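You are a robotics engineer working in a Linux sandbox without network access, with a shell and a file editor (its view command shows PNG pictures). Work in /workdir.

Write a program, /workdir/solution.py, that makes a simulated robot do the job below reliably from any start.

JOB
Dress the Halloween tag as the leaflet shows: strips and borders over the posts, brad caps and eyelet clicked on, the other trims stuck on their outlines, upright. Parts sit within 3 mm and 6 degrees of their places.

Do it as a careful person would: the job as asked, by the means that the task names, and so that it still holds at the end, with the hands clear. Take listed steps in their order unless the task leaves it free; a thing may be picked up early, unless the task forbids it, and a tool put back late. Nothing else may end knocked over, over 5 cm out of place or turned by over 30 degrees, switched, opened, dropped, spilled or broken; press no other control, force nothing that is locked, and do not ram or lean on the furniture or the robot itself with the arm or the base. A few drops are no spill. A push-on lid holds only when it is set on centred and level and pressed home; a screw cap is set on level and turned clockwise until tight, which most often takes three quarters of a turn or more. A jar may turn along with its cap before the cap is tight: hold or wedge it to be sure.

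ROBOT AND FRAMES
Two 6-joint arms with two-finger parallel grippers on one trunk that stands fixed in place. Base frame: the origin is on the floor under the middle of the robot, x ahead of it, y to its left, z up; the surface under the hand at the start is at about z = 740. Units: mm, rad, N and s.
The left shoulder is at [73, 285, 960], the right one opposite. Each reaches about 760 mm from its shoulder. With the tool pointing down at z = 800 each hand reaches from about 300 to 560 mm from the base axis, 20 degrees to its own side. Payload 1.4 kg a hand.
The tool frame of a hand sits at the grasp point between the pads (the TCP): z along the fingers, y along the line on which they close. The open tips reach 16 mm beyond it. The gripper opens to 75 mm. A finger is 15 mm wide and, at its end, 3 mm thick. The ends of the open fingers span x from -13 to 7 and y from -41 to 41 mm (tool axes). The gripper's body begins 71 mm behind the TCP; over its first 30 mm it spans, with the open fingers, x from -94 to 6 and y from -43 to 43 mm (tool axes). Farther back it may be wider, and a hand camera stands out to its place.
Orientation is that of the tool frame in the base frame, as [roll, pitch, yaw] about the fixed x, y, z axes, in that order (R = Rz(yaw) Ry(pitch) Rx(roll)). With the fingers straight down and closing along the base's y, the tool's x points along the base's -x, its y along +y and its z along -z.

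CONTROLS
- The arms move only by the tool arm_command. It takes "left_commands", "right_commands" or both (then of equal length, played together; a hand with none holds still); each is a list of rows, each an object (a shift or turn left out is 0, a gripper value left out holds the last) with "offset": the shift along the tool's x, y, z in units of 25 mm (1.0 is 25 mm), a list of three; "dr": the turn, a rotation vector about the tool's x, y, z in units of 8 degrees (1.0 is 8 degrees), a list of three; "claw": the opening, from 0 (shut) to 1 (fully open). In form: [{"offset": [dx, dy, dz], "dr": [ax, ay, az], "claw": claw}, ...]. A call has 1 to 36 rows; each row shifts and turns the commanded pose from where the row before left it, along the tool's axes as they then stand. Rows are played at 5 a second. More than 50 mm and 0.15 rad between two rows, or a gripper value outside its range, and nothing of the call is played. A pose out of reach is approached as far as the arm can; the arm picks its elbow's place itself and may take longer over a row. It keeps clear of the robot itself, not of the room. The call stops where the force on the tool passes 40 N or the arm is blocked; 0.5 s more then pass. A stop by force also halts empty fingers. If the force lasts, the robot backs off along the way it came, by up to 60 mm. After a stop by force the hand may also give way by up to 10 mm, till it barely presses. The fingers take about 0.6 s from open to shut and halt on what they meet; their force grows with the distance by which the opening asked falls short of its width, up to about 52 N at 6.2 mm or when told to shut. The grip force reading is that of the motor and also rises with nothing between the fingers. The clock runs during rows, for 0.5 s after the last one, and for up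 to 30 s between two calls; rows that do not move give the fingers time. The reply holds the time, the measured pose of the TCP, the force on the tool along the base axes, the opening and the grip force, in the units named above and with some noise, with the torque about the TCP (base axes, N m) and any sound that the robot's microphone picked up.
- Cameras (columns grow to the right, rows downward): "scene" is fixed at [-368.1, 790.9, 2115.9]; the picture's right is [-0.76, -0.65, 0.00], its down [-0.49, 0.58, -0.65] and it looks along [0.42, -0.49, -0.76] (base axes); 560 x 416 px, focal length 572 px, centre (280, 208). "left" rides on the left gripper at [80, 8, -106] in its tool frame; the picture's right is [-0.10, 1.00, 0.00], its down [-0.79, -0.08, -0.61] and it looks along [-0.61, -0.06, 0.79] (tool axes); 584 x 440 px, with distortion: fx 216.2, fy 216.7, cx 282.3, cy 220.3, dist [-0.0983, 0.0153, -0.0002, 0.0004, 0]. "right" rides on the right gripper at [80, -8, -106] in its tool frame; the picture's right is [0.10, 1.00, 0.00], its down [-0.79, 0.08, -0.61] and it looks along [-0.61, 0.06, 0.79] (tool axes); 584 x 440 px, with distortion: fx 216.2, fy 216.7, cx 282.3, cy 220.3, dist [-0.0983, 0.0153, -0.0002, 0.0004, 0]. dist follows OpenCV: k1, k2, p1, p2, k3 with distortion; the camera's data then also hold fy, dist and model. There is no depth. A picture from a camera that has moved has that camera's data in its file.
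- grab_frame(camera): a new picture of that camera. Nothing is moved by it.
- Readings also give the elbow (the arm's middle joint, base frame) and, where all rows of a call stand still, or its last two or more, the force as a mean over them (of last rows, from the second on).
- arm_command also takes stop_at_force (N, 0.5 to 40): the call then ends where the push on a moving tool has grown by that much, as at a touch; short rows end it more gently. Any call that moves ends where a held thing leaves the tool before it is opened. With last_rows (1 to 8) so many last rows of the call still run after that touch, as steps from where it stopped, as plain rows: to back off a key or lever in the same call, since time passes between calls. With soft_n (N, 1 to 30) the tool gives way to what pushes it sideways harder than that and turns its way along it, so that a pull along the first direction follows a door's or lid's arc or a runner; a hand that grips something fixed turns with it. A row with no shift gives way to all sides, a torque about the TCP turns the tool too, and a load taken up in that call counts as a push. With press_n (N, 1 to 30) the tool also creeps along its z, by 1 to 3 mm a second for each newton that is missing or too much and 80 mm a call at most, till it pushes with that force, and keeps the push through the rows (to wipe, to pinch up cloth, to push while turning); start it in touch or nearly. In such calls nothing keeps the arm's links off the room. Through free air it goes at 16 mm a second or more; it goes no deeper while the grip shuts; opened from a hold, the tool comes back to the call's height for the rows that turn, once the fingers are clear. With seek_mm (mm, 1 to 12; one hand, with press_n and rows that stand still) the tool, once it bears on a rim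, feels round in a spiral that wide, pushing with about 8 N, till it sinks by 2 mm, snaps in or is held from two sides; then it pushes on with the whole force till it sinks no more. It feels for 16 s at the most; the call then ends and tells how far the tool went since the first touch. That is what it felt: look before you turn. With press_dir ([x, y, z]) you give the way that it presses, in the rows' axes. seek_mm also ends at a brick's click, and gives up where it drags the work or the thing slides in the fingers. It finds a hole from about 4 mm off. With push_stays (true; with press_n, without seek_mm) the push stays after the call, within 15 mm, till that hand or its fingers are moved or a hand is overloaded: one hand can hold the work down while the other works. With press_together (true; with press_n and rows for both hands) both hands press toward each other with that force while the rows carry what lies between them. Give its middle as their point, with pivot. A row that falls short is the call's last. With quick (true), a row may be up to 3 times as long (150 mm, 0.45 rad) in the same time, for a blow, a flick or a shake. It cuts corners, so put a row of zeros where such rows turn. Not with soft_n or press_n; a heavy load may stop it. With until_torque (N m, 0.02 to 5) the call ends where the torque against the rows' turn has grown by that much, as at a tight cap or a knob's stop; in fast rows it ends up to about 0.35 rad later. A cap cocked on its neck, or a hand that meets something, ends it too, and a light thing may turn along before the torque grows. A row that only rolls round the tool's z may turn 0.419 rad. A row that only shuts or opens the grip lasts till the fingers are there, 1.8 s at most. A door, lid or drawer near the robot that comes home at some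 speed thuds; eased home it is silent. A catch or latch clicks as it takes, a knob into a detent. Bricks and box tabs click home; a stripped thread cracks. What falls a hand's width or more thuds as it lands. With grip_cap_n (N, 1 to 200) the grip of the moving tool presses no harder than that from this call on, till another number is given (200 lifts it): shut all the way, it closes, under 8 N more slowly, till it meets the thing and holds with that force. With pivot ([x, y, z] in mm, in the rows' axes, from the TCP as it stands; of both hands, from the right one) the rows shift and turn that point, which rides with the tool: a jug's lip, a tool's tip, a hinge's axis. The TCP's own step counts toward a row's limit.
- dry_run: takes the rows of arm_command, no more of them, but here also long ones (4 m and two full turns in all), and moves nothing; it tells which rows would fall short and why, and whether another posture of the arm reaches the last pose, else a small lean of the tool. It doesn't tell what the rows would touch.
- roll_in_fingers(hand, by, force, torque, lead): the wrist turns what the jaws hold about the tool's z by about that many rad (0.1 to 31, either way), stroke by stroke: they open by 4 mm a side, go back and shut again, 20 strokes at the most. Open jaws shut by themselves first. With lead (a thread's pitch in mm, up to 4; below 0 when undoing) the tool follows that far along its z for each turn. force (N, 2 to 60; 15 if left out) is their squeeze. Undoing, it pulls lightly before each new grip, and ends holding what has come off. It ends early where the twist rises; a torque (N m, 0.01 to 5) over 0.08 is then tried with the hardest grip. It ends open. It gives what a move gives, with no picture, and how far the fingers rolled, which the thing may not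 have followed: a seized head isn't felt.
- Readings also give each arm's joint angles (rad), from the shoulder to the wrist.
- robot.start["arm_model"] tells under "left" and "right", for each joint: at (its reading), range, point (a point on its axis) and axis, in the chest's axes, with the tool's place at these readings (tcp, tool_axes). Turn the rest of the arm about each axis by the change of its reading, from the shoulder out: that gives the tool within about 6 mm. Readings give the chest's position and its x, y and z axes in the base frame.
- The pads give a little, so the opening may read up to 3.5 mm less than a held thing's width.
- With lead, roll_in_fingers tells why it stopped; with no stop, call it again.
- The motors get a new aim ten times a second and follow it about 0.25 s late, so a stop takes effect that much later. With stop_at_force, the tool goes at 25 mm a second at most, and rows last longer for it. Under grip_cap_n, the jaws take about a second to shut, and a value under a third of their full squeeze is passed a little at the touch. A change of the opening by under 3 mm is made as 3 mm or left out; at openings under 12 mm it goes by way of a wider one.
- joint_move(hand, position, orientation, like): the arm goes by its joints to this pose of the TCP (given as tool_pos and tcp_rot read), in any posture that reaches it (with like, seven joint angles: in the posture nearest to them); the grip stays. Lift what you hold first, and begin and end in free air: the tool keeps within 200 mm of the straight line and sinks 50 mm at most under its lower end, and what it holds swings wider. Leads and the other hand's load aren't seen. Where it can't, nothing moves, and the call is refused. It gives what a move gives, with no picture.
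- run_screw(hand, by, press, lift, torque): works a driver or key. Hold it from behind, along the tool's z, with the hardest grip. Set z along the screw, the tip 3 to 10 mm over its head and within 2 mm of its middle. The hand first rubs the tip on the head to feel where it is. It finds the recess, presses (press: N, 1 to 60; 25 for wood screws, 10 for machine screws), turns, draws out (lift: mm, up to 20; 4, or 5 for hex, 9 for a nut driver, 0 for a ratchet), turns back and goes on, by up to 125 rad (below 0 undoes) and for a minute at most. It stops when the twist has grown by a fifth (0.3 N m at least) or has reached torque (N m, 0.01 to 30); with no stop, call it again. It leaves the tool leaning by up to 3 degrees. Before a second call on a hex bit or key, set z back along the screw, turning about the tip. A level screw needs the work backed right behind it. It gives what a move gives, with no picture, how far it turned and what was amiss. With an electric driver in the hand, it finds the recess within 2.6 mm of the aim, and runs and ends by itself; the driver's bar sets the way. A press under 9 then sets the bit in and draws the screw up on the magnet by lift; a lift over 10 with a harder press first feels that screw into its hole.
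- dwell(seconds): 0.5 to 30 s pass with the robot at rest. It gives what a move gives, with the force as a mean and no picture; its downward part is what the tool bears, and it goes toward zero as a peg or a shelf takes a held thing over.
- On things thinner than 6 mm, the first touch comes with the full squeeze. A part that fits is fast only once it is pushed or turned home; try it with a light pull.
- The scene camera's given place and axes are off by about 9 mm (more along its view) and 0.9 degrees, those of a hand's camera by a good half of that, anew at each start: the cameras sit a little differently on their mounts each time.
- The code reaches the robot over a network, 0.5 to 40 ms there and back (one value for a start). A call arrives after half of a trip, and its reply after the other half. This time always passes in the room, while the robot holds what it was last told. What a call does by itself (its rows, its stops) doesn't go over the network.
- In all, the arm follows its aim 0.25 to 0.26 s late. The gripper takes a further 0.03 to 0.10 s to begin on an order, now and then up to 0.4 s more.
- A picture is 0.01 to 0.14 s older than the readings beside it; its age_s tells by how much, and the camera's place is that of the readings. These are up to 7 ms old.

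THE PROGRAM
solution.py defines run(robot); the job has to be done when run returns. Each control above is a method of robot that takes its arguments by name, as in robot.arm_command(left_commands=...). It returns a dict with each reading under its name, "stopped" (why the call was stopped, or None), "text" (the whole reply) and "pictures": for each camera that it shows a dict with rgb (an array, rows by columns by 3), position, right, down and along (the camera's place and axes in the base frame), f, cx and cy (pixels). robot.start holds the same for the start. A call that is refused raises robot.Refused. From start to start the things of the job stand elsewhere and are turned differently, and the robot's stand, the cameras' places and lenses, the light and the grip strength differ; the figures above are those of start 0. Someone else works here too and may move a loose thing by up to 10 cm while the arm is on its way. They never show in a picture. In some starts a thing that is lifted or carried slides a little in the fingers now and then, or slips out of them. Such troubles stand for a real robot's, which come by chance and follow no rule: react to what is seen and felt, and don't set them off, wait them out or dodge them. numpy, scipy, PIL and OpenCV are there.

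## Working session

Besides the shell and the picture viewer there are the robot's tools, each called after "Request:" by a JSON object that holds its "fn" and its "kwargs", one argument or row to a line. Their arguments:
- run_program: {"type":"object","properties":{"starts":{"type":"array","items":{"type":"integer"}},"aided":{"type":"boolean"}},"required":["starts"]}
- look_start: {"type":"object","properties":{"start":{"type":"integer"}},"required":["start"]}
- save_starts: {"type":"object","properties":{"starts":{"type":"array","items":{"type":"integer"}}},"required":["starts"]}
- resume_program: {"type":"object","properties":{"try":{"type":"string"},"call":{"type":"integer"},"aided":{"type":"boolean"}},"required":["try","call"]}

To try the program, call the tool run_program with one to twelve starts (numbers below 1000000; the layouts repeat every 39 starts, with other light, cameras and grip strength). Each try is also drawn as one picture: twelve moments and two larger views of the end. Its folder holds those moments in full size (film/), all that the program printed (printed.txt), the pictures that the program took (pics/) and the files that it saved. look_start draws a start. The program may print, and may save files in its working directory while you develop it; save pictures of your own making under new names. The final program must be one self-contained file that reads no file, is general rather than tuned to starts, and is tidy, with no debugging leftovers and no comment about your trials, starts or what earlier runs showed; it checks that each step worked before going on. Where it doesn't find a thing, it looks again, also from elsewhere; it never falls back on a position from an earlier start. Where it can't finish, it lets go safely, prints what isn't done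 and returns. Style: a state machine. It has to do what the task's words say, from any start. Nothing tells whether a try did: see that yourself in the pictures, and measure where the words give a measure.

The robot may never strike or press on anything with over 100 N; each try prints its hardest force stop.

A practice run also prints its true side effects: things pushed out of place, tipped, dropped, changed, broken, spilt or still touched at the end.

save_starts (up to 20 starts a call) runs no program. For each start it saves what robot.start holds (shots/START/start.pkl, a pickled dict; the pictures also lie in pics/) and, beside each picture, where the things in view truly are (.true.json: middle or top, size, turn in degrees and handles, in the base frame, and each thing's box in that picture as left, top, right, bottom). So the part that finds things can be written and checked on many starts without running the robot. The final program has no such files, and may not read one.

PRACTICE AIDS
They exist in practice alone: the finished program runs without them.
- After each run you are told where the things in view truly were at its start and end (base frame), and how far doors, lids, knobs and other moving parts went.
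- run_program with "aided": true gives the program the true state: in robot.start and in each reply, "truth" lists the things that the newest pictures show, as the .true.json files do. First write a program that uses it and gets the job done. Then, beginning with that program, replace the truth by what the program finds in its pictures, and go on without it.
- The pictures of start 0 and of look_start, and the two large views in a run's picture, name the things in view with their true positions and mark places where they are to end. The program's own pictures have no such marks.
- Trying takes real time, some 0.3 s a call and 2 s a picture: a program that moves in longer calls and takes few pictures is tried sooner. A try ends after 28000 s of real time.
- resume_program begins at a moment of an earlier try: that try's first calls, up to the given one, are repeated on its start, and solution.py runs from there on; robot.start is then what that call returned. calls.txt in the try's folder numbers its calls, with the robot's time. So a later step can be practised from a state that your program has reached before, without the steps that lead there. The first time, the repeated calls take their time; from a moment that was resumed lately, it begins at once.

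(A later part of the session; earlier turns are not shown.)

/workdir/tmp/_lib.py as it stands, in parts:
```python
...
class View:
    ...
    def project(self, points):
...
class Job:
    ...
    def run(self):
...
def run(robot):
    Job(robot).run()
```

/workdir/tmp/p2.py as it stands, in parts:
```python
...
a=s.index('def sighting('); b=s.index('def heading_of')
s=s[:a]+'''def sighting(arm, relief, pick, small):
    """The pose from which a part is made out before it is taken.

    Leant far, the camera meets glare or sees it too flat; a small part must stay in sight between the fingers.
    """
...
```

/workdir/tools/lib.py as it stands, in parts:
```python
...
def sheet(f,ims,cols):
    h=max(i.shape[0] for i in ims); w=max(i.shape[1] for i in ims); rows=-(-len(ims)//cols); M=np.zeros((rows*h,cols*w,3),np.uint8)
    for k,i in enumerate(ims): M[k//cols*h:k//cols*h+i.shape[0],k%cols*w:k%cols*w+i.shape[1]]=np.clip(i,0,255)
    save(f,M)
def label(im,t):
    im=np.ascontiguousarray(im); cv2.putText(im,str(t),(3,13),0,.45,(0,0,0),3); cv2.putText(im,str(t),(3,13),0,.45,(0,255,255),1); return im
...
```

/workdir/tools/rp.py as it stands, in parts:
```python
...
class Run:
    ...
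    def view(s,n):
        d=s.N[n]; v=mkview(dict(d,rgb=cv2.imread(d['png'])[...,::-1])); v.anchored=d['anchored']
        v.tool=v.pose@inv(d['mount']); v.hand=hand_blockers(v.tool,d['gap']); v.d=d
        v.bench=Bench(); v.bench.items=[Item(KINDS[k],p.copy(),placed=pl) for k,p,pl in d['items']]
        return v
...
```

```bash
cd /workdir/tools && cat > p4.py <<'EOF'
from rp import *
def crop(run,n,p,s=5,h=22):
    R=Run(run); n=min(R.N,key=lambda m:abs(m-n)); v=R.view(n); c=v.project(np.array(p,float)).astype(int); im=np.pad(v.rgb,((h,h),(h,h),(0,0)))[c[1]:c[1]+2*h,c[0]:c[0]+2*h]
    return label(cv2.resize(np.clip(im,0,255).astype(np.uint8),None,fx=s,fy=s,interpolation=cv2.INTER_CUBIC),'%s %d'%(run[-3:],n))
if __name__=='__main__':
  L=[('047_start509',n,(-199,-18,-7)) for n in (299,302,307,310)]+[('047_start514',n,(-98,-107,3)) for n in (347,352)]+[('047_start524',n,(-26,-133,3)) for n in (269,274,286)]+[('047_start524',237,(65,-81,1)),('047_start524',244,(65,-81,1)),('047_start516',21,(-210,111,-7)),('047_start516',85,(-210,111,-7)),('047_start524',329,(-107,-391,-7))]
  sheet('/workdir/tmp/a.png',[crop(*l) for l in L],7)
EOF
python p4.py; grep "CHOOSE ." ../runs/047_start509/trace.txt | head -8 | cut -c1-200; ls ../tools
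```

```text
[37 t48 r83 c4] CHOOSE eye(-204,75,91) bra(-198,-17,179) bra(-100,-143,0) ora(-37,-183,0) eye(-40,-366,91) pur(32,-286,0) gre(-25,-251,0)
[40 t52 r92 c5] CHOOSE eye(-204,75,91) bra(-198,-17,179) bra(-100,-143,0) ora(-37,-183,0) eye(-42,-369,91) pur(24,-285,0) gre(-25,-251,0)
[46 t57 r102 c5] CHOOSE eye(-204,75,91) bra(-198,-17,179) bra(-100,-143,0) ora(-37,-183,0) eye(-42,-369,91) pur(27,-284,0) gre(-25,-251,0) bra(152,-375,0)
[58 t70 r128 c5] CHOOSE eye(-204,75,91) bra(-198,-17,179) bra(-100,-143,0) ora(-38,-183,0) eye(-42,-369,91) pur(27,-284,0) gre(-26,-251,0) bra(152,-375,0)
[61 t74 r134 c6] CHOOSE eye(-204,75,91) bra(-198,-17,179) bra(-100,-143,0) ora(-38,-183,0) eye(-42,-369,91) pur(25,-284,0) gre(-26,-251,0) bra(153,-373,0)
[75 t92 r163 c7] CHOOSE bra(-207,70,0) bra(-100,-143,0) ora(-38,-183,0) eye(-42,-369,91) pur(25,-284,0) gre(-26,-251,0) bra(153,-373,0)
[237 t295 r548 c13] CHOOSE bra(-207,70,0) ora(-38,-183,0) eye(-42,-369,91) pur(25,-284,0) gre(-26,-251,0) bra(153,-373,0)
[266 t335 r625 c14] CHOOSE ora(-38,-183,0) eye(-42,-369,91) pur(25,-284,0) gre(-26,-251,0) bra(153,-373,0)
__pycache__
ba.py
ba2.py
ba3.py
ba4.py
ba5.py
c1.py
c2.py
col.py
crop.py
d1.py
d2.py
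d3.py
data.py
e1.py
e2.py
ed.py
f1.py
f2.py
fing.py
fr.py
fr2.py
fr3.py
g1.py
g2.py
g3.py
g4.py
g5.py
g6.py
g7.py
g8.py
h1.py
kfit.py
kin.py
lay.py
lib.py
m1.py
m10.py
m11.py
m12.py
m13.py
m14.py
m2.py
m3.py
m4.py
m5.py
m6.py
m7.py
m8.py
m9.py
mont.py
mos.py
p1.py
p10.py
p11.py
p2.py
p3.py
p4.py
p9.py
pl.py
plt.py
q1.py
q2.py
r1.py
rp.py
s1.py
s2.py
sc.py
show.py
t1.py
t2.py
t3.py
t4.py
t5.py
t6.py
t7.py
t8.py
tab.py
tl.py
v1.py
v2.py
v3.py
v4.py
v5.py
v6.py
vis.py
z1.py
```

View /workdir/tmp/a.png

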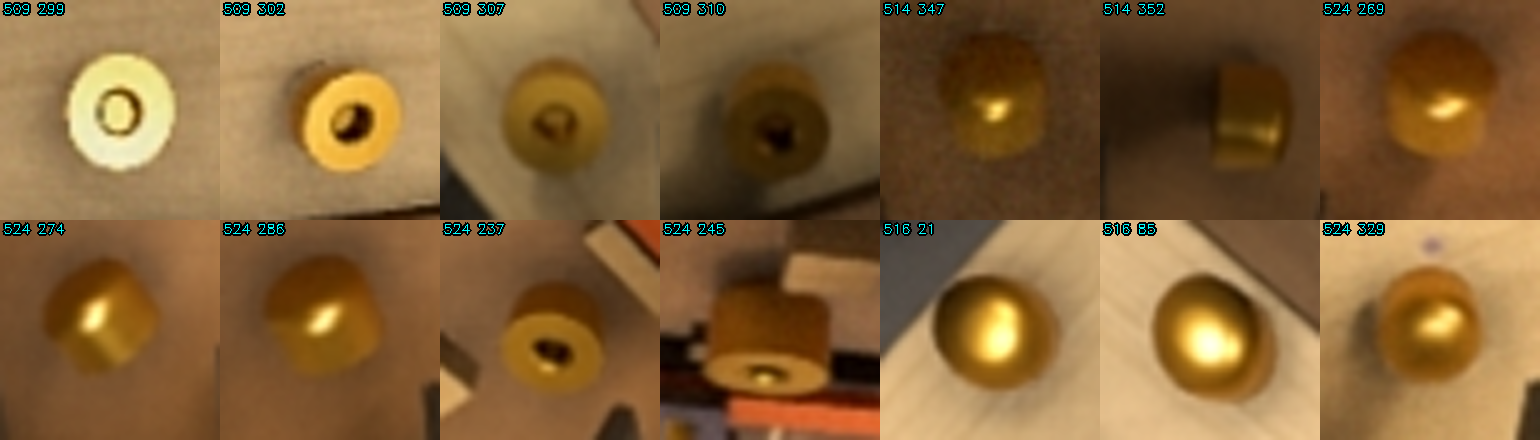

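```bash
cd /workdir && wc -l src/*.py dev/trace.py && cat src/h_job.py
```

```text
   170 src/a_geometry.py
   224 src/b_kit.py
   317 src/c_vision.py
   314 src/d_arm.py
   122 src/e_room.py
   204 src/f_bench.py
   327 src/g_plan.py
   507 src/h_job.py
    96 dev/trace.py
  2281 total


# ---------------------------------------------------------------- the job

class State(enum.Enum):
    WAKE = "find the tag and learn each arm's errors"
    CHOOSE = "take up the next place on the leaflet"
    SEARCH = "look for parts that are not known"
    APPROACH = "go over the part and find it anew"
    REACH = "bring the open fingers round it"
    GRIP = "take it and see how it sits in the fingers"
    CARRY = "bring it over its place"
    SEAT = "lower it over its posts or into its hole"
    CLICK = "press it home"
    LAY = "lay it on its outline, or set it aside"
    RELEASE = "let go, and take a trim up again if it lies a little off"
    PRESS = "stick the trim on, with the fingertips"
    CHECK = "see that it sits right"
    RECOVER = "get clear after a setback"
    INSPECT = "look over the whole tag"
    FINISH = "take the hands away and report"
    DONE = "nothing is left"


PARKS = {"left": (250, 480, 960), "right": (260, -370, 960)}        # in the base frame
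# Poses for the left hand, mirrored for the right: place, yaw, tilt and roll in degrees.
TAG_SEEKING = (((340, 150, 920), -25, 10, 0), ((380, 200, 900), -60, 10, 0), ((340, 40, 920), 0, 10, 0))    # base frame
LESSONS = (((-70, 150, 140), -10, -5, 0), ((-100, 170, 80), -85, 5, 0), ((0, 30, 55), -60, 20, 0),
           ((-20, 30, 55), 0, 15, 0), ((-40, 10, 55), -35, -10, 15))
LOOKOUTS = at_height([*itertools.product((-150, -10, 130), (-380, -240, -100, 70, 230)), (215, -290)], BOARD_Z)
HOPS = ((0, 0), (0, 0), (1.6, 0), (-1.6, 0), (0, 1.4), (0, -1.4), (-3, 0), (3, 0), (-4.6, 0))    # along and across the camera's view
RAMP = np.array([0.3, 0.55, 0.8, 1, 1, 1, 0.6, 0.2, 0])
STICKING = 10.0         # N to press a trim on
FIRM_SQUEEZE = 48.0     # N on a part that only needs pressing home
ALLOWANCES = (0.47, 0.53, 0.6, 0.7)     # the share of the tolerance that a trim may use up, laying after laying
SLIDING = (3.0, 0.8, 3.0), (1.5, 6.0, 1.5)      # how far a part may slide in the fingers, mm and degrees
TRIES, SETBACKS = 24, 60        # approaches for one place, and setbacks in all, before it gives up


def mirror_pose(arm, place, yaw, tilt, roll):
    side = -arm.sign
    return frame(np.multiply(place, (1, side, 1)), tool_turn(side * yaw * DEG, tilt * DEG, side * roll * DEG))


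def hover_over(tool, load=NO_POINTS):
    return raised(shifted(tool, EZ * HOVER), np.r_[FINGERTIP, BODY_SKIN, load], POST_HEIGHT + 7)


def sighting(arm, relief, pick, small):
    """The pose from which a part is made out before it is taken.

    Leant far, the camera meets glare or sees it too flat; a small part must stay in sight between the fingers.
    """
    tool = pick.tool
    tilt = math.atan2(-tool[2, 0], -tool[2, 2])
    for share in (1, 0.7, 0.4):
        steeper = hover_over(tool @ about(FINGERTIP[0], EY * share * (tilt - np.clip(tilt, -8 * DEG, 22 * DEG))))
        for pose in reachable(arm, steeper, 6, 30 if small else 60, 0.03):
            hidden = small and abs((pose - steeper)[:3, 3] @ tool[:3, 1]) > 6
            if not hidden and arm.joints_for(pose)[2] > ELBOW_STEADY and relief.room(pose, pick.gap, 3) > 4:
                return pose
    return hover_over(tool)


def heading_of(tool):
    return math.atan2(-tool[0, 1], tool[1, 1])


class Job:
    """The state machine: one method for each state, which gives the next."""

    def __init__(self, robot):
        self.robot, self.arms = robot, [Arm(robot, "left"), Arm(robot, "right")]
        self.bench, self.places = Bench(), leaflet()
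        self.bench.items = [Item(kind, flat(x, y, STAND_Z)) for kind, x, y in STANDS]
        self.missing, self.lookouts, self.allowances, self.rounds, self.setbacks = [], [], [], 0, 0
        self.place = self.item = self.plan = self.hold = self.goal = self.opening = None

    def run(self):
        state = State.WAKE
        while state is not State.DONE:
            try:
                state = getattr(self, state.name.lower())()
            except (Setback, self.robot.Refused) as why:
                print(f"Setback in {state.name.lower()}: {why}")
                self.setbacks += 1
                state = State.RECOVER if self.setbacks < SETBACKS and state is not State.FINISH else State.FINISH

    # -- moving and looking

    def other(self, arm):
        return self.arms[arm is self.arms[0]]

    def load(self):
        return carry(self.hold.pose, self.item.kind.corners) if self.hold else NO_POINTS

    def move(self, arm, pose, gap=None):
        """Take a hand over everything to a pose."""
        self.arm = arm
        arm.renew_aim()
        relief = Relief(self.bench.bodies(but=self.hold and self.item))
        goals = route(arm, relief, arm.pose, pose, max(arm.gap, gap or 0), self.load())
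        if not goals or not arm.allows(goals, gap):
            raise Setback(f"the {arm.side} hand has no way there")
        arm.follow(goals, gap, rest=1)
        if abs(arm.q - goals[-1]).max() > 0.03:
            arm.aim_known = False
            arm.renew_aim()

    def park(self, arm):
        if not arm.parked:
            self.move(arm, arm.base() @ frame(PARKS[arm.side], tool_turn(-arm.sign * 25 * DEG, 10 * DEG)))
            arm.parked = True

    def travel(self, arm, pose, gap=None):
        """The other hand makes way, then this one goes."""
        self.park(self.other(arm))
        self.move(arm, pose, gap)

    def look(self, learn=True, search=0):
        """A picture from the working hand, set right by the tag where that is in view."""
        view = self.arm.snap()
        if self.hold:
            self.item.pose = self.arm.pose @ self.hold.pose
        view.heed(self.bench.blockers())
        view.anchored = self.arm.see_tag(view, search, learn) is not None
        return view

    def look_at(self, point, turn=0):
        arm, pose = viewpoint(self.arms, Relief(self.bench.bodies()), point, turn)
        if arm is None:
            return None
        self.travel(arm, pose, FULL_GAP)
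        return self.look()

    def see_hold(self, mm, degrees, learn=True):
        """Look how the part sits in the fingers; the scatter is along the view, across it and in height."""
        view = self.look(learn)
        tool = view.pose @ inv(self.arm.mount())
        self.item.pose = tool @ self.hold.pose
        fit = self.bench.fit(view, self.item, level_spread(self.item.pose, mm, degrees, heading_of(tool)), 4.0)
        if fit.score < 0.7 or not fit.sure:
            slid = self.bench.fit(view, self.item, level_spread(self.item.pose, *SLIDING, heading_of(tool)), 6.0)
            fit = slid if slid.sure and (slid.score > fit.score + 0.17 or not fit.sure) else fit
        if fit.sure:
            self.item.pose, self.hold = fit.pose, Hold(inv(tool) @ fit.pose, self.hold.width)
        return fit.sure

    def still_held(self):
        if abs(self.arm.gap - self.hold.width + 1) > 3:
            raise Setback(f"the {self.item.kind.name} is not between the fingers")

    def align(self, pose):
        """Bring the held part to a pose in the air, as closely as the arm can."""
        arm, kind = self.arm, self.item.kind
        arm.glide(pose @ inv(self.hold.pose))
        arm.steer(pose @ inv(self.hold.pose), carry(self.hold.pose, kind.anchors), 1.0, 1.2, 4)
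        self.still_held()
        self.see_hold(0.3, 0.4)
        arm.steer(pose @ inv(self.hold.pose), carry(self.hold.pose, kind.anchors), 0.7, 1.0, 8)

    def planned(self, ask):
        """What a planner answers for the part in hand; if nothing, one that goes nearer to the joints' limits."""
        return next(filter(None, (ask(Planner(self.arms, self.bench, self.item, margin)) for margin in (0.06, 0.01))), None)

    def recentred(self, tool, hold, learn):
        """The tool's pose for taking the part, shifted to where a new picture shows it."""
        item = self.item
        item.pose = tool @ hold.pose
        fit = self.bench.fit(self.look(learn), item, level_spread(item.pose, (2, 2, 0.4), 1.0), 3.0)
        return shifted(tool, (fit.pose - item.pose)[:3, 3] * (1, 1, 0) * fit.sure)

    def new_round(self, near):
        """List the points to look at for parts, beginning with this one."""
        self.lookouts = [near, *sorted(LOOKOUTS, key=lambda point: norm(point - near))]
        self.rounds += 1

    def lose(self, item):
        self.bench.items = [other for other in self.bench.items if other is not item]
        self.missing += [item] * (not item.kind.round)
        self.new_round(np.r_[item.middle[:2], BOARD_Z])

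    def fault(self, view, place):
        """By how much a placed part is off, as a share of what is allowed; None if it cannot be seen."""
        item = place.item or self.item
        scatter = ((2, 2, 1.5), 2.5) if place.fix is Fix.POSTS else ((2, 2, 0.3), (0.6, 0.6, 3))
        fit = self.bench.fit(view, item, level_spread(item.pose, *scatter), 3.5)
        if not (fit.sure and view.anchored) or place.fix is Fix.POSTS and fit.score < 0.56:
            return None
        item.pose = fit.pose
        turn = lean_of(fit.pose) if item.kind.round else norm(rotvec(inv(place.pose) @ fit.pose))
        high = (carry(fit.pose, item.kind.anchors) - carry(place.pose, item.kind.anchors))[:, 2].max()
        share = max(norm((fit.pose - place.pose)[:2, 3]) / 3, turn / (6 * DEG), high / 3)
        return share / 1.8 if place.fix is Fix.POSTS else share     # on its posts, a part cannot be a little off

    def to_redo(self, fault, limit):
        """Whether the part is to be taken again; if it is over the limit but still within bounds, only where that is easy."""
        if fault is None or fault > 1:
            return True
        return fault > limit and self.place.tries < TRIES // 2 and self.planned(lambda planner: planner.direct(planner.here, self.place))

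    def seated(self):
        """Whether the part stands in its hole or on its post."""
        place, pose = self.place, self.item.pose
        return place.fix is Fix.CLICK and norm((pose - place.pose)[:2, 3]) < 3.5 and lean_of(pose) < 25 * DEG

    def tick_off(self):
        self.place.item, self.item.placed, self.arm.snapped = self.item, True, False

    def set_down(self):
        """Lower the part in hand onto whatever is under it, and let go."""
        arm = self.arm
        room = Relief(self.bench.bodies(but=self.item)).over(carry(arm.pose, np.r_[self.load(), finger_points(round(arm.gap))]))
        arm.glide(shifted(arm.pose, -EZ * room))
        self.item.pose, self.hold = arm.pose @ self.hold.pose, None
        arm.grip(arm.gap + 9)
        arm.glide(hover_over(arm.pose))

    # -- the states

    def wake(self):
        arm = self.arm = next(arm for arm in self.arms if not arm.taught)
        other, views = self.other(arm), []
        arm.start_over(other.base() if other.taught else arm.from_base)
        found = other.taught or self.look(search=200).anchored
        for pose in TAG_SEEKING:
            if not found:
                self.travel(arm, arm.base() @ mirror_pose(arm, *pose))
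                found = self.look(search=200).anchored
        relief = Relief(self.bench.bodies())
        for lesson in LESSONS * found:
            poses = reachable(arm, mirror_pose(arm, *lesson), 18, 220, 0.08)
            pose = next((pose for pose in poses if relief.room(pose, FULL_GAP, 5) > 5), None)
            if pose is not None:
                self.travel(arm, pose)
                view = self.look(search=70 * (len(views) < 2))
                views += [view] * view.anchored
        if len(views) < 3:
            self.arms.reverse()
            self.setbacks += SETBACKS // 6
            raise Setback(f"the {arm.side} hand cannot make out the tag")
        arm.taught = True
        for view in views:
            self.bench.notice(view)
        self.new_round(np.array([-90.0, -270.0, BOARD_Z]))
        return State.CHOOSE if other.taught else State.WAKE

    def choose(self):
        todo = [place for place in self.places if place.item is None]
        if not todo or todo[0].tries >= TRIES:
            return State.FINISH if todo else State.INSPECT
        self.place = place = todo[0]
        kinds = [place.kind for place in todo]
        if self.lookouts and any(len(self.bench.loose(kind)) < kinds.count(kind) for kind in kinds):
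            return State.SEARCH
        self.lookouts, items = [], sorted(self.bench.loose(place.kind), key=lambda item: norm(item.middle - place.pose[:3, 3]))
        for self.item in items:
            self.plan = self.planned(lambda planner: planner.plan(place))
            if self.plan:
                return State.APPROACH
        print(f"No {place.kind.name} is in {'reach' if items else 'sight'}; looking again.")
        place.tries += TRIES // 4
        for item in items:
            view = self.look_at(item.middle, (0, 60, -60)[place.tries // 6 % 3])
            if not (view and self.bench.confirm(view, item)):
                self.lose(item)
        if not items:
            self.new_round(place.pose[:3, 3])
        return State.CHOOSE

    def search(self):
        point = self.lookouts.pop(0)
        view = self.look_at(point, (0, 0, 60, -60)[self.rounds % 4])
        if view:
            for item in list(self.missing):
                pose = self.bench.seek(view, item, point)
                if pose is not None:
                    item.pose = pose
                    self.missing.remove(item)
                    self.bench.items.append(item)
            self.bench.notice(view)
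        return State.CHOOSE

    def approach(self):
        item, old = self.item, self.plan
        self.place.tries += 1
        self.goal, self.allowances, old.arm.snapped = None, list(ALLOWANCES), False
        relief = Relief(self.bench.bodies())
        self.travel(old.arm, sighting(old.arm, relief, old.pick, item.kind.radius < 25), old.pick.gap)
        view = self.look()
        found = self.seated() and self.fault(view, self.place) is not None or self.bench.confirm(view, item)
        if not found or item.kind is not self.place.kind:
            print(f"The {self.place.kind.name} is not where it was.")
            if item.kind is self.place.kind:
                self.bench.failed[item.kind].append(old.pick.tool)
                self.lose(item)
            return State.CHOOSE
        self.plan = plan = self.planned(lambda planner: planner.again(old, self.place))
        if plan is None or self.place.tries > TRIES:
            return State.CHOOSE
        change = inv(old.pick.tool) @ plan.pick.tool
        return State.REACH if plan.arm is old.arm and norm(change[:3, 3]) < 14 and norm(rotvec(change)) < 17 * DEG else State.APPROACH

    def reach(self):
        arm, tool, hold = self.arm, self.plan.pick.tool, self.plan.hold
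        pads = np.array([(0, side * hold.width / 2, TIP) for side in (1, -1)])
        if norm(rotvec(inv(arm.pose) @ tool)) > 12 * DEG or norm((arm.pose - tool)[:2, 3]) > 20:
            self.move(arm, hover_over(tool), self.plan.pick.gap)
            tool = self.recentred(tool, hold, True)
        if (arm.pose - tool)[2, 3] > 8:
            arm.glide(shifted(tool, EZ * 18), pitch=5, gap=self.plan.pick.gap)
            arm.steer(shifted(tool, EZ * 18), pads, 2.0, 6.0)
            arm.glide(tool)
        arm.steer(tool, pads, 1.2, 0.6)
        tool = self.recentred(tool, hold, False)
        arm.settle(tool, pads, 1.5, 0.8)
        self.plan = replace(self.plan, pick=replace(self.plan.pick, tool=tool))
        return State.GRIP

    def grip(self):
        arm, item, tool, hold = self.arm, self.item, self.plan.pick.tool, self.plan.hold
        slip = (tool[:3, 3] - arm.pose[:3, 3]) @ tool[:3, :3] * (1, 0, 1)
        arm.grip(0, FIRM_SQUEEZE if self.seated() else item.kind.squeeze)
        if abs(arm.gap - hold.width + 1) > 3:
            raise Setback(f"the fingers have not closed on the {item.kind.name}")
        self.hold = Hold(shifted(hold.pose, slip), hold.width)
        if self.seated():
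            self.plan, self.goal, self.opening = replace(self.plan, place=self.place), self.place.pose, self.plan.pick.gap
            return State.CLICK
        arm.glide(shifted(arm.pose, EZ * 8), pitch=2.5)
        arm.glide(hover_over(tool, self.load()), pitch=5)
        self.still_held()
        self.see_hold((1.5, 0.7, 0.7), (1.0, 2.5, 1.0))
        return State.CARRY

    def carry(self):
        arm, before = self.arm, self.hold
        put = self.planned(lambda planner: planner.put(arm, self.hold, self.plan.place, True))
        if put is None:
            raise Setback(f"the {self.item.kind.name} sits badly in the fingers")
        self.goal, self.opening = put.tool @ self.hold.pose, put.gap
        self.opening += 3 * (self.item.kind is CAT)       # a finger may rest against the bone border, which is fast by then
        self.travel(arm, hover_over(put.tool, self.load()))
        self.still_held()
        self.see_hold(0.5, 0.7)
        change = inv(before.pose) @ self.hold.pose
        if norm(change[:3, 3]) > 2 or norm(rotvec(change)) > 3 * DEG:
            return State.CARRY
        return State.SEAT if self.plan.place.fix in (Fix.POSTS, Fix.CLICK) else State.LAY

    def seat(self):
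        arm, kind = self.arm, self.item.kind
        top, depths = (0.0, (1.0, 0.5)) if kind is EYELET else (POST_HEIGHT, (3.0, 2.0))
        for hop in HOPS:
            goal = shifted(self.goal, rot(EZ * heading_of(arm.pose)) @ (*hop, 0))
            self.align(shifted(goal, EZ * (top + 1.8 - carry(goal, kind.anchors)[:, 2].min())))
            arm.glide(goal @ inv(self.hold.pose), pitch=1.0, rest=1)
            for pressed, depth in enumerate(depths):
                if pressed:
                    arm.push(carry(self.hold.pose, kind.anchors.mean(0)), (3, 5, 5, 2))
                self.still_held()
                self.see_hold(0.4, (0.7, 0.7 if kind.round else 3.0, 0.7), learn=False)
                if arm.snapped or carry(self.item.pose, kind.anchors)[:, 2].max() < top - depth:
                    return State.CLICK if self.plan.place.fix is Fix.CLICK else State.RELEASE
            arm.glide(shifted(arm.pose, EZ * 4))
        raise Setback(f"the {kind.name} does not go {Fix.POSTS.value if top else 'into its hole'}")

    def click(self):
        for force in (24, 28, 32) if self.item.kind is EYELET else (19, 23, 27):
            if not self.arm.snapped:
                self.arm.push(carry(self.hold.pose, self.item.kind.middle), RAMP * force)
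        return State.RELEASE

    def lay(self):
        arm, back = self.arm, inv(self.hold.pose)
        arm.glide(shifted(self.goal, EZ * 6) @ back, pitch=4)
        arm.steer(shifted(self.goal, EZ * 6) @ back, carry(self.hold.pose, self.item.kind.anchors), 2.0, 2.5)
        if self.plan.place.fix is Fix.NONE:
            arm.glide(shifted(self.goal, EZ * -0.7) @ back, pitch=1.5, rest=1)
        else:
            self.align(shifted(self.goal, EZ * 1.2))
            arm.settle(shifted(self.goal, EZ * 1.2) @ inv(self.hold.pose), carry(self.hold.pose, self.item.kind.anchors), 0.7, 1.0)
        return State.RELEASE

    def release(self):
        arm, item, place = self.arm, self.item, self.plan.place
        self.still_held()
        if place.fix is not Fix.GLUE:
            arm.play([arm.q])
        hold, self.hold = self.hold, None
        item.pose = self.goal if place.fix is Fix.NONE else place.pose
        arm.grip(self.opening)
        if place.fix is Fix.GLUE and self.allowances and (self.fault(self.look(), place) or 0) > self.allowances.pop(0):
            tool = shifted(arm.pose, item.pose[:3, 3] - carry(arm.pose, hold.pose[:3, 3]))
            self.plan = replace(self.plan, hold=hold, pick=Stance(0, tool, self.opening))
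            arm.glide(shifted(arm.pose, EZ * (tool - arm.pose)[2, 3]))
            return State.GRIP
        arm.glide(shifted(arm.pose, EZ * 8), hover_over(arm.pose), pitch=3.5)
        if place.fix is Fix.NONE:
            item.distance = math.inf
            self.bench.notice(self.look())
            if item not in self.bench.items:
                self.lose(item)
            return State.CHOOSE
        if place.fix is Fix.GLUE:
            return State.PRESS
        if place.fix is Fix.CLICK and not arm.snapped:
            print(f"The {item.kind.name} has not clicked; taking it anew where it stands.")
            self.bench.failed[item.kind].append(self.goal @ inv(hold.pose))
            item.pose = shifted(place.pose, EZ * 1.5)
            return State.CHOOSE
        self.tick_off()
        return State.CHECK if place.fix is Fix.POSTS else State.CHOOSE

    def press(self):
        arm, item, turn = self.arm, self.item, self.arm.pose[:3, :3]
        if self.to_redo(self.fault(self.look(), self.place) or 0, 0.85):
            print(f"The {item.kind.name} is off its outline; taking it again.")
            return State.CHOOSE
        tip = FINGERTIP[0] + EX * 5.5 * np.clip(-turn[2, 0] / 0.1, -1, 1)
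        tool = frame(carry(item.pose, EZ * item.kind.height) - turn @ tip, turn)
        arm.grip(0, FREE_GRIP)
        if arm.gap > 3:
            raise Setback("the fingers do not shut")
        arm.glide(shifted(tool, EZ * 5), pitch=4)
        arm.steer(shifted(tool, EZ * 5), tip[None], 0.2 * np.ptp(item.kind.outline, axis=0).min(), 5.0)
        arm.glide(shifted(tool, -1.5 * EZ), pitch=2.5)
        arm.push(tip, RAMP * STICKING)
        if abs(arm.miss(tool, tip[None])[1]) > 3.5:
            raise Setback(f"the fingertips have not met the {item.kind.name}")
        arm.glide(shifted(arm.pose, EZ * 4), hover_over(tool), pitch=4)
        arm.grip(FULL_GAP)
        self.tick_off()
        return State.CHECK

    def check(self):
        place, item = self.place, self.item
        fault = self.fault(self.look(), place) if self.arm.pose[2, 2] < -0.88 else None
        for turn in (0, 60, -60):
            if fault is None or turn == 0 and fault > 0.6:
                view = self.look_at(place.pose[:3, 3], turn)
                fault = view and self.fault(view, place)
        if self.to_redo(fault, 0.72 if place.fix is Fix.GLUE and place.tries < 6 else 0.85):
            print(f"The {item.kind.name} is not right; taking it again.")
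            place.item, item.placed = None, False
        elif item.kind is CAT:
            for later in self.places:
                later.pose = blend(later.pose, item.pose @ inv(place.pose) @ later.pose, 0.5 * (later.kind is BAT))
        return State.CHOOSE

    def recover(self):
        arm = self.arm
        if arm.snapped and self.place.fix is Fix.CLICK and self.seated():
            self.item.pose, self.hold = self.place.pose, None
            self.tick_off()
        elif self.item and self.plan:
            putting = self.hold and self.goal is not None
            self.bench.failed[self.item.kind].append(self.goal @ inv(self.hold.pose) if putting else self.plan.pick.tool)
        if self.hold and abs(arm.gap - self.hold.width + 1) > 3:
            self.item.pose, self.hold = arm.pose @ self.hold.pose, None
            self.lose(self.item)
        if not self.hold and self.plan and arm.gap < self.plan.pick.gap - 3:
            arm.grip(self.plan.pick.gap)
        arm.glide(hover_over(shifted(arm.pose, EZ * (8 - HOVER)), self.load()), pitch=4)
        arm.renew_aim()
        if not self.hold:
            return State.CHOOSE if all(arm.taught for arm in self.arms) else State.WAKE
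        self.still_held()
        self.see_hold(2.0, 8.0)
        self.item.pose = arm.pose @ self.hold.pose
        plan = self.planned(lambda planner: planner.aside(arm, self.hold, self.place))
        if plan is None:
            self.set_down()
            self.lose(self.item)
            return State.CHOOSE
        self.plan = replace(plan, pick=self.plan.pick)
        return State.CARRY

    def inspect(self):
        faults = {}
        for point in ((-50, 0, 0), (30, 0, 0)):
            view = self.look_at(np.array(point, float))
            for place in self.places:
                fault = view and place.fix is Fix.GLUE and self.fault(view, place)
                faults.setdefault(place, []).extend([fault] if fault else [])
        for place, found in faults.items():
            self.place, self.item = place, place.item
            if place.fix is Fix.GLUE and self.to_redo(np.mean(found) if found else None, 0.9):
                print(f"The {place.kind.name} has moved; taking it again.")
                place.item.placed, place.item = False, None
        return State.FINISH if all(place.item for place in self.places) else State.CHOOSE

    def finish(self):
        if self.hold:
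            with contextlib.suppress(Setback, self.robot.Refused):
                self.set_down()
        for arm in self.arms:
            with contextlib.suppress(Setback, self.robot.Refused):
                self.park(arm)
        undone = [place for place in self.places if place.item is None]
        print("\n".join(f"Not done: the {place.kind.name} is not {place.fix.value}." for place in undone) or "The tag is dressed.")
        return State.DONE


def run(robot):
    Job(robot).run()
```

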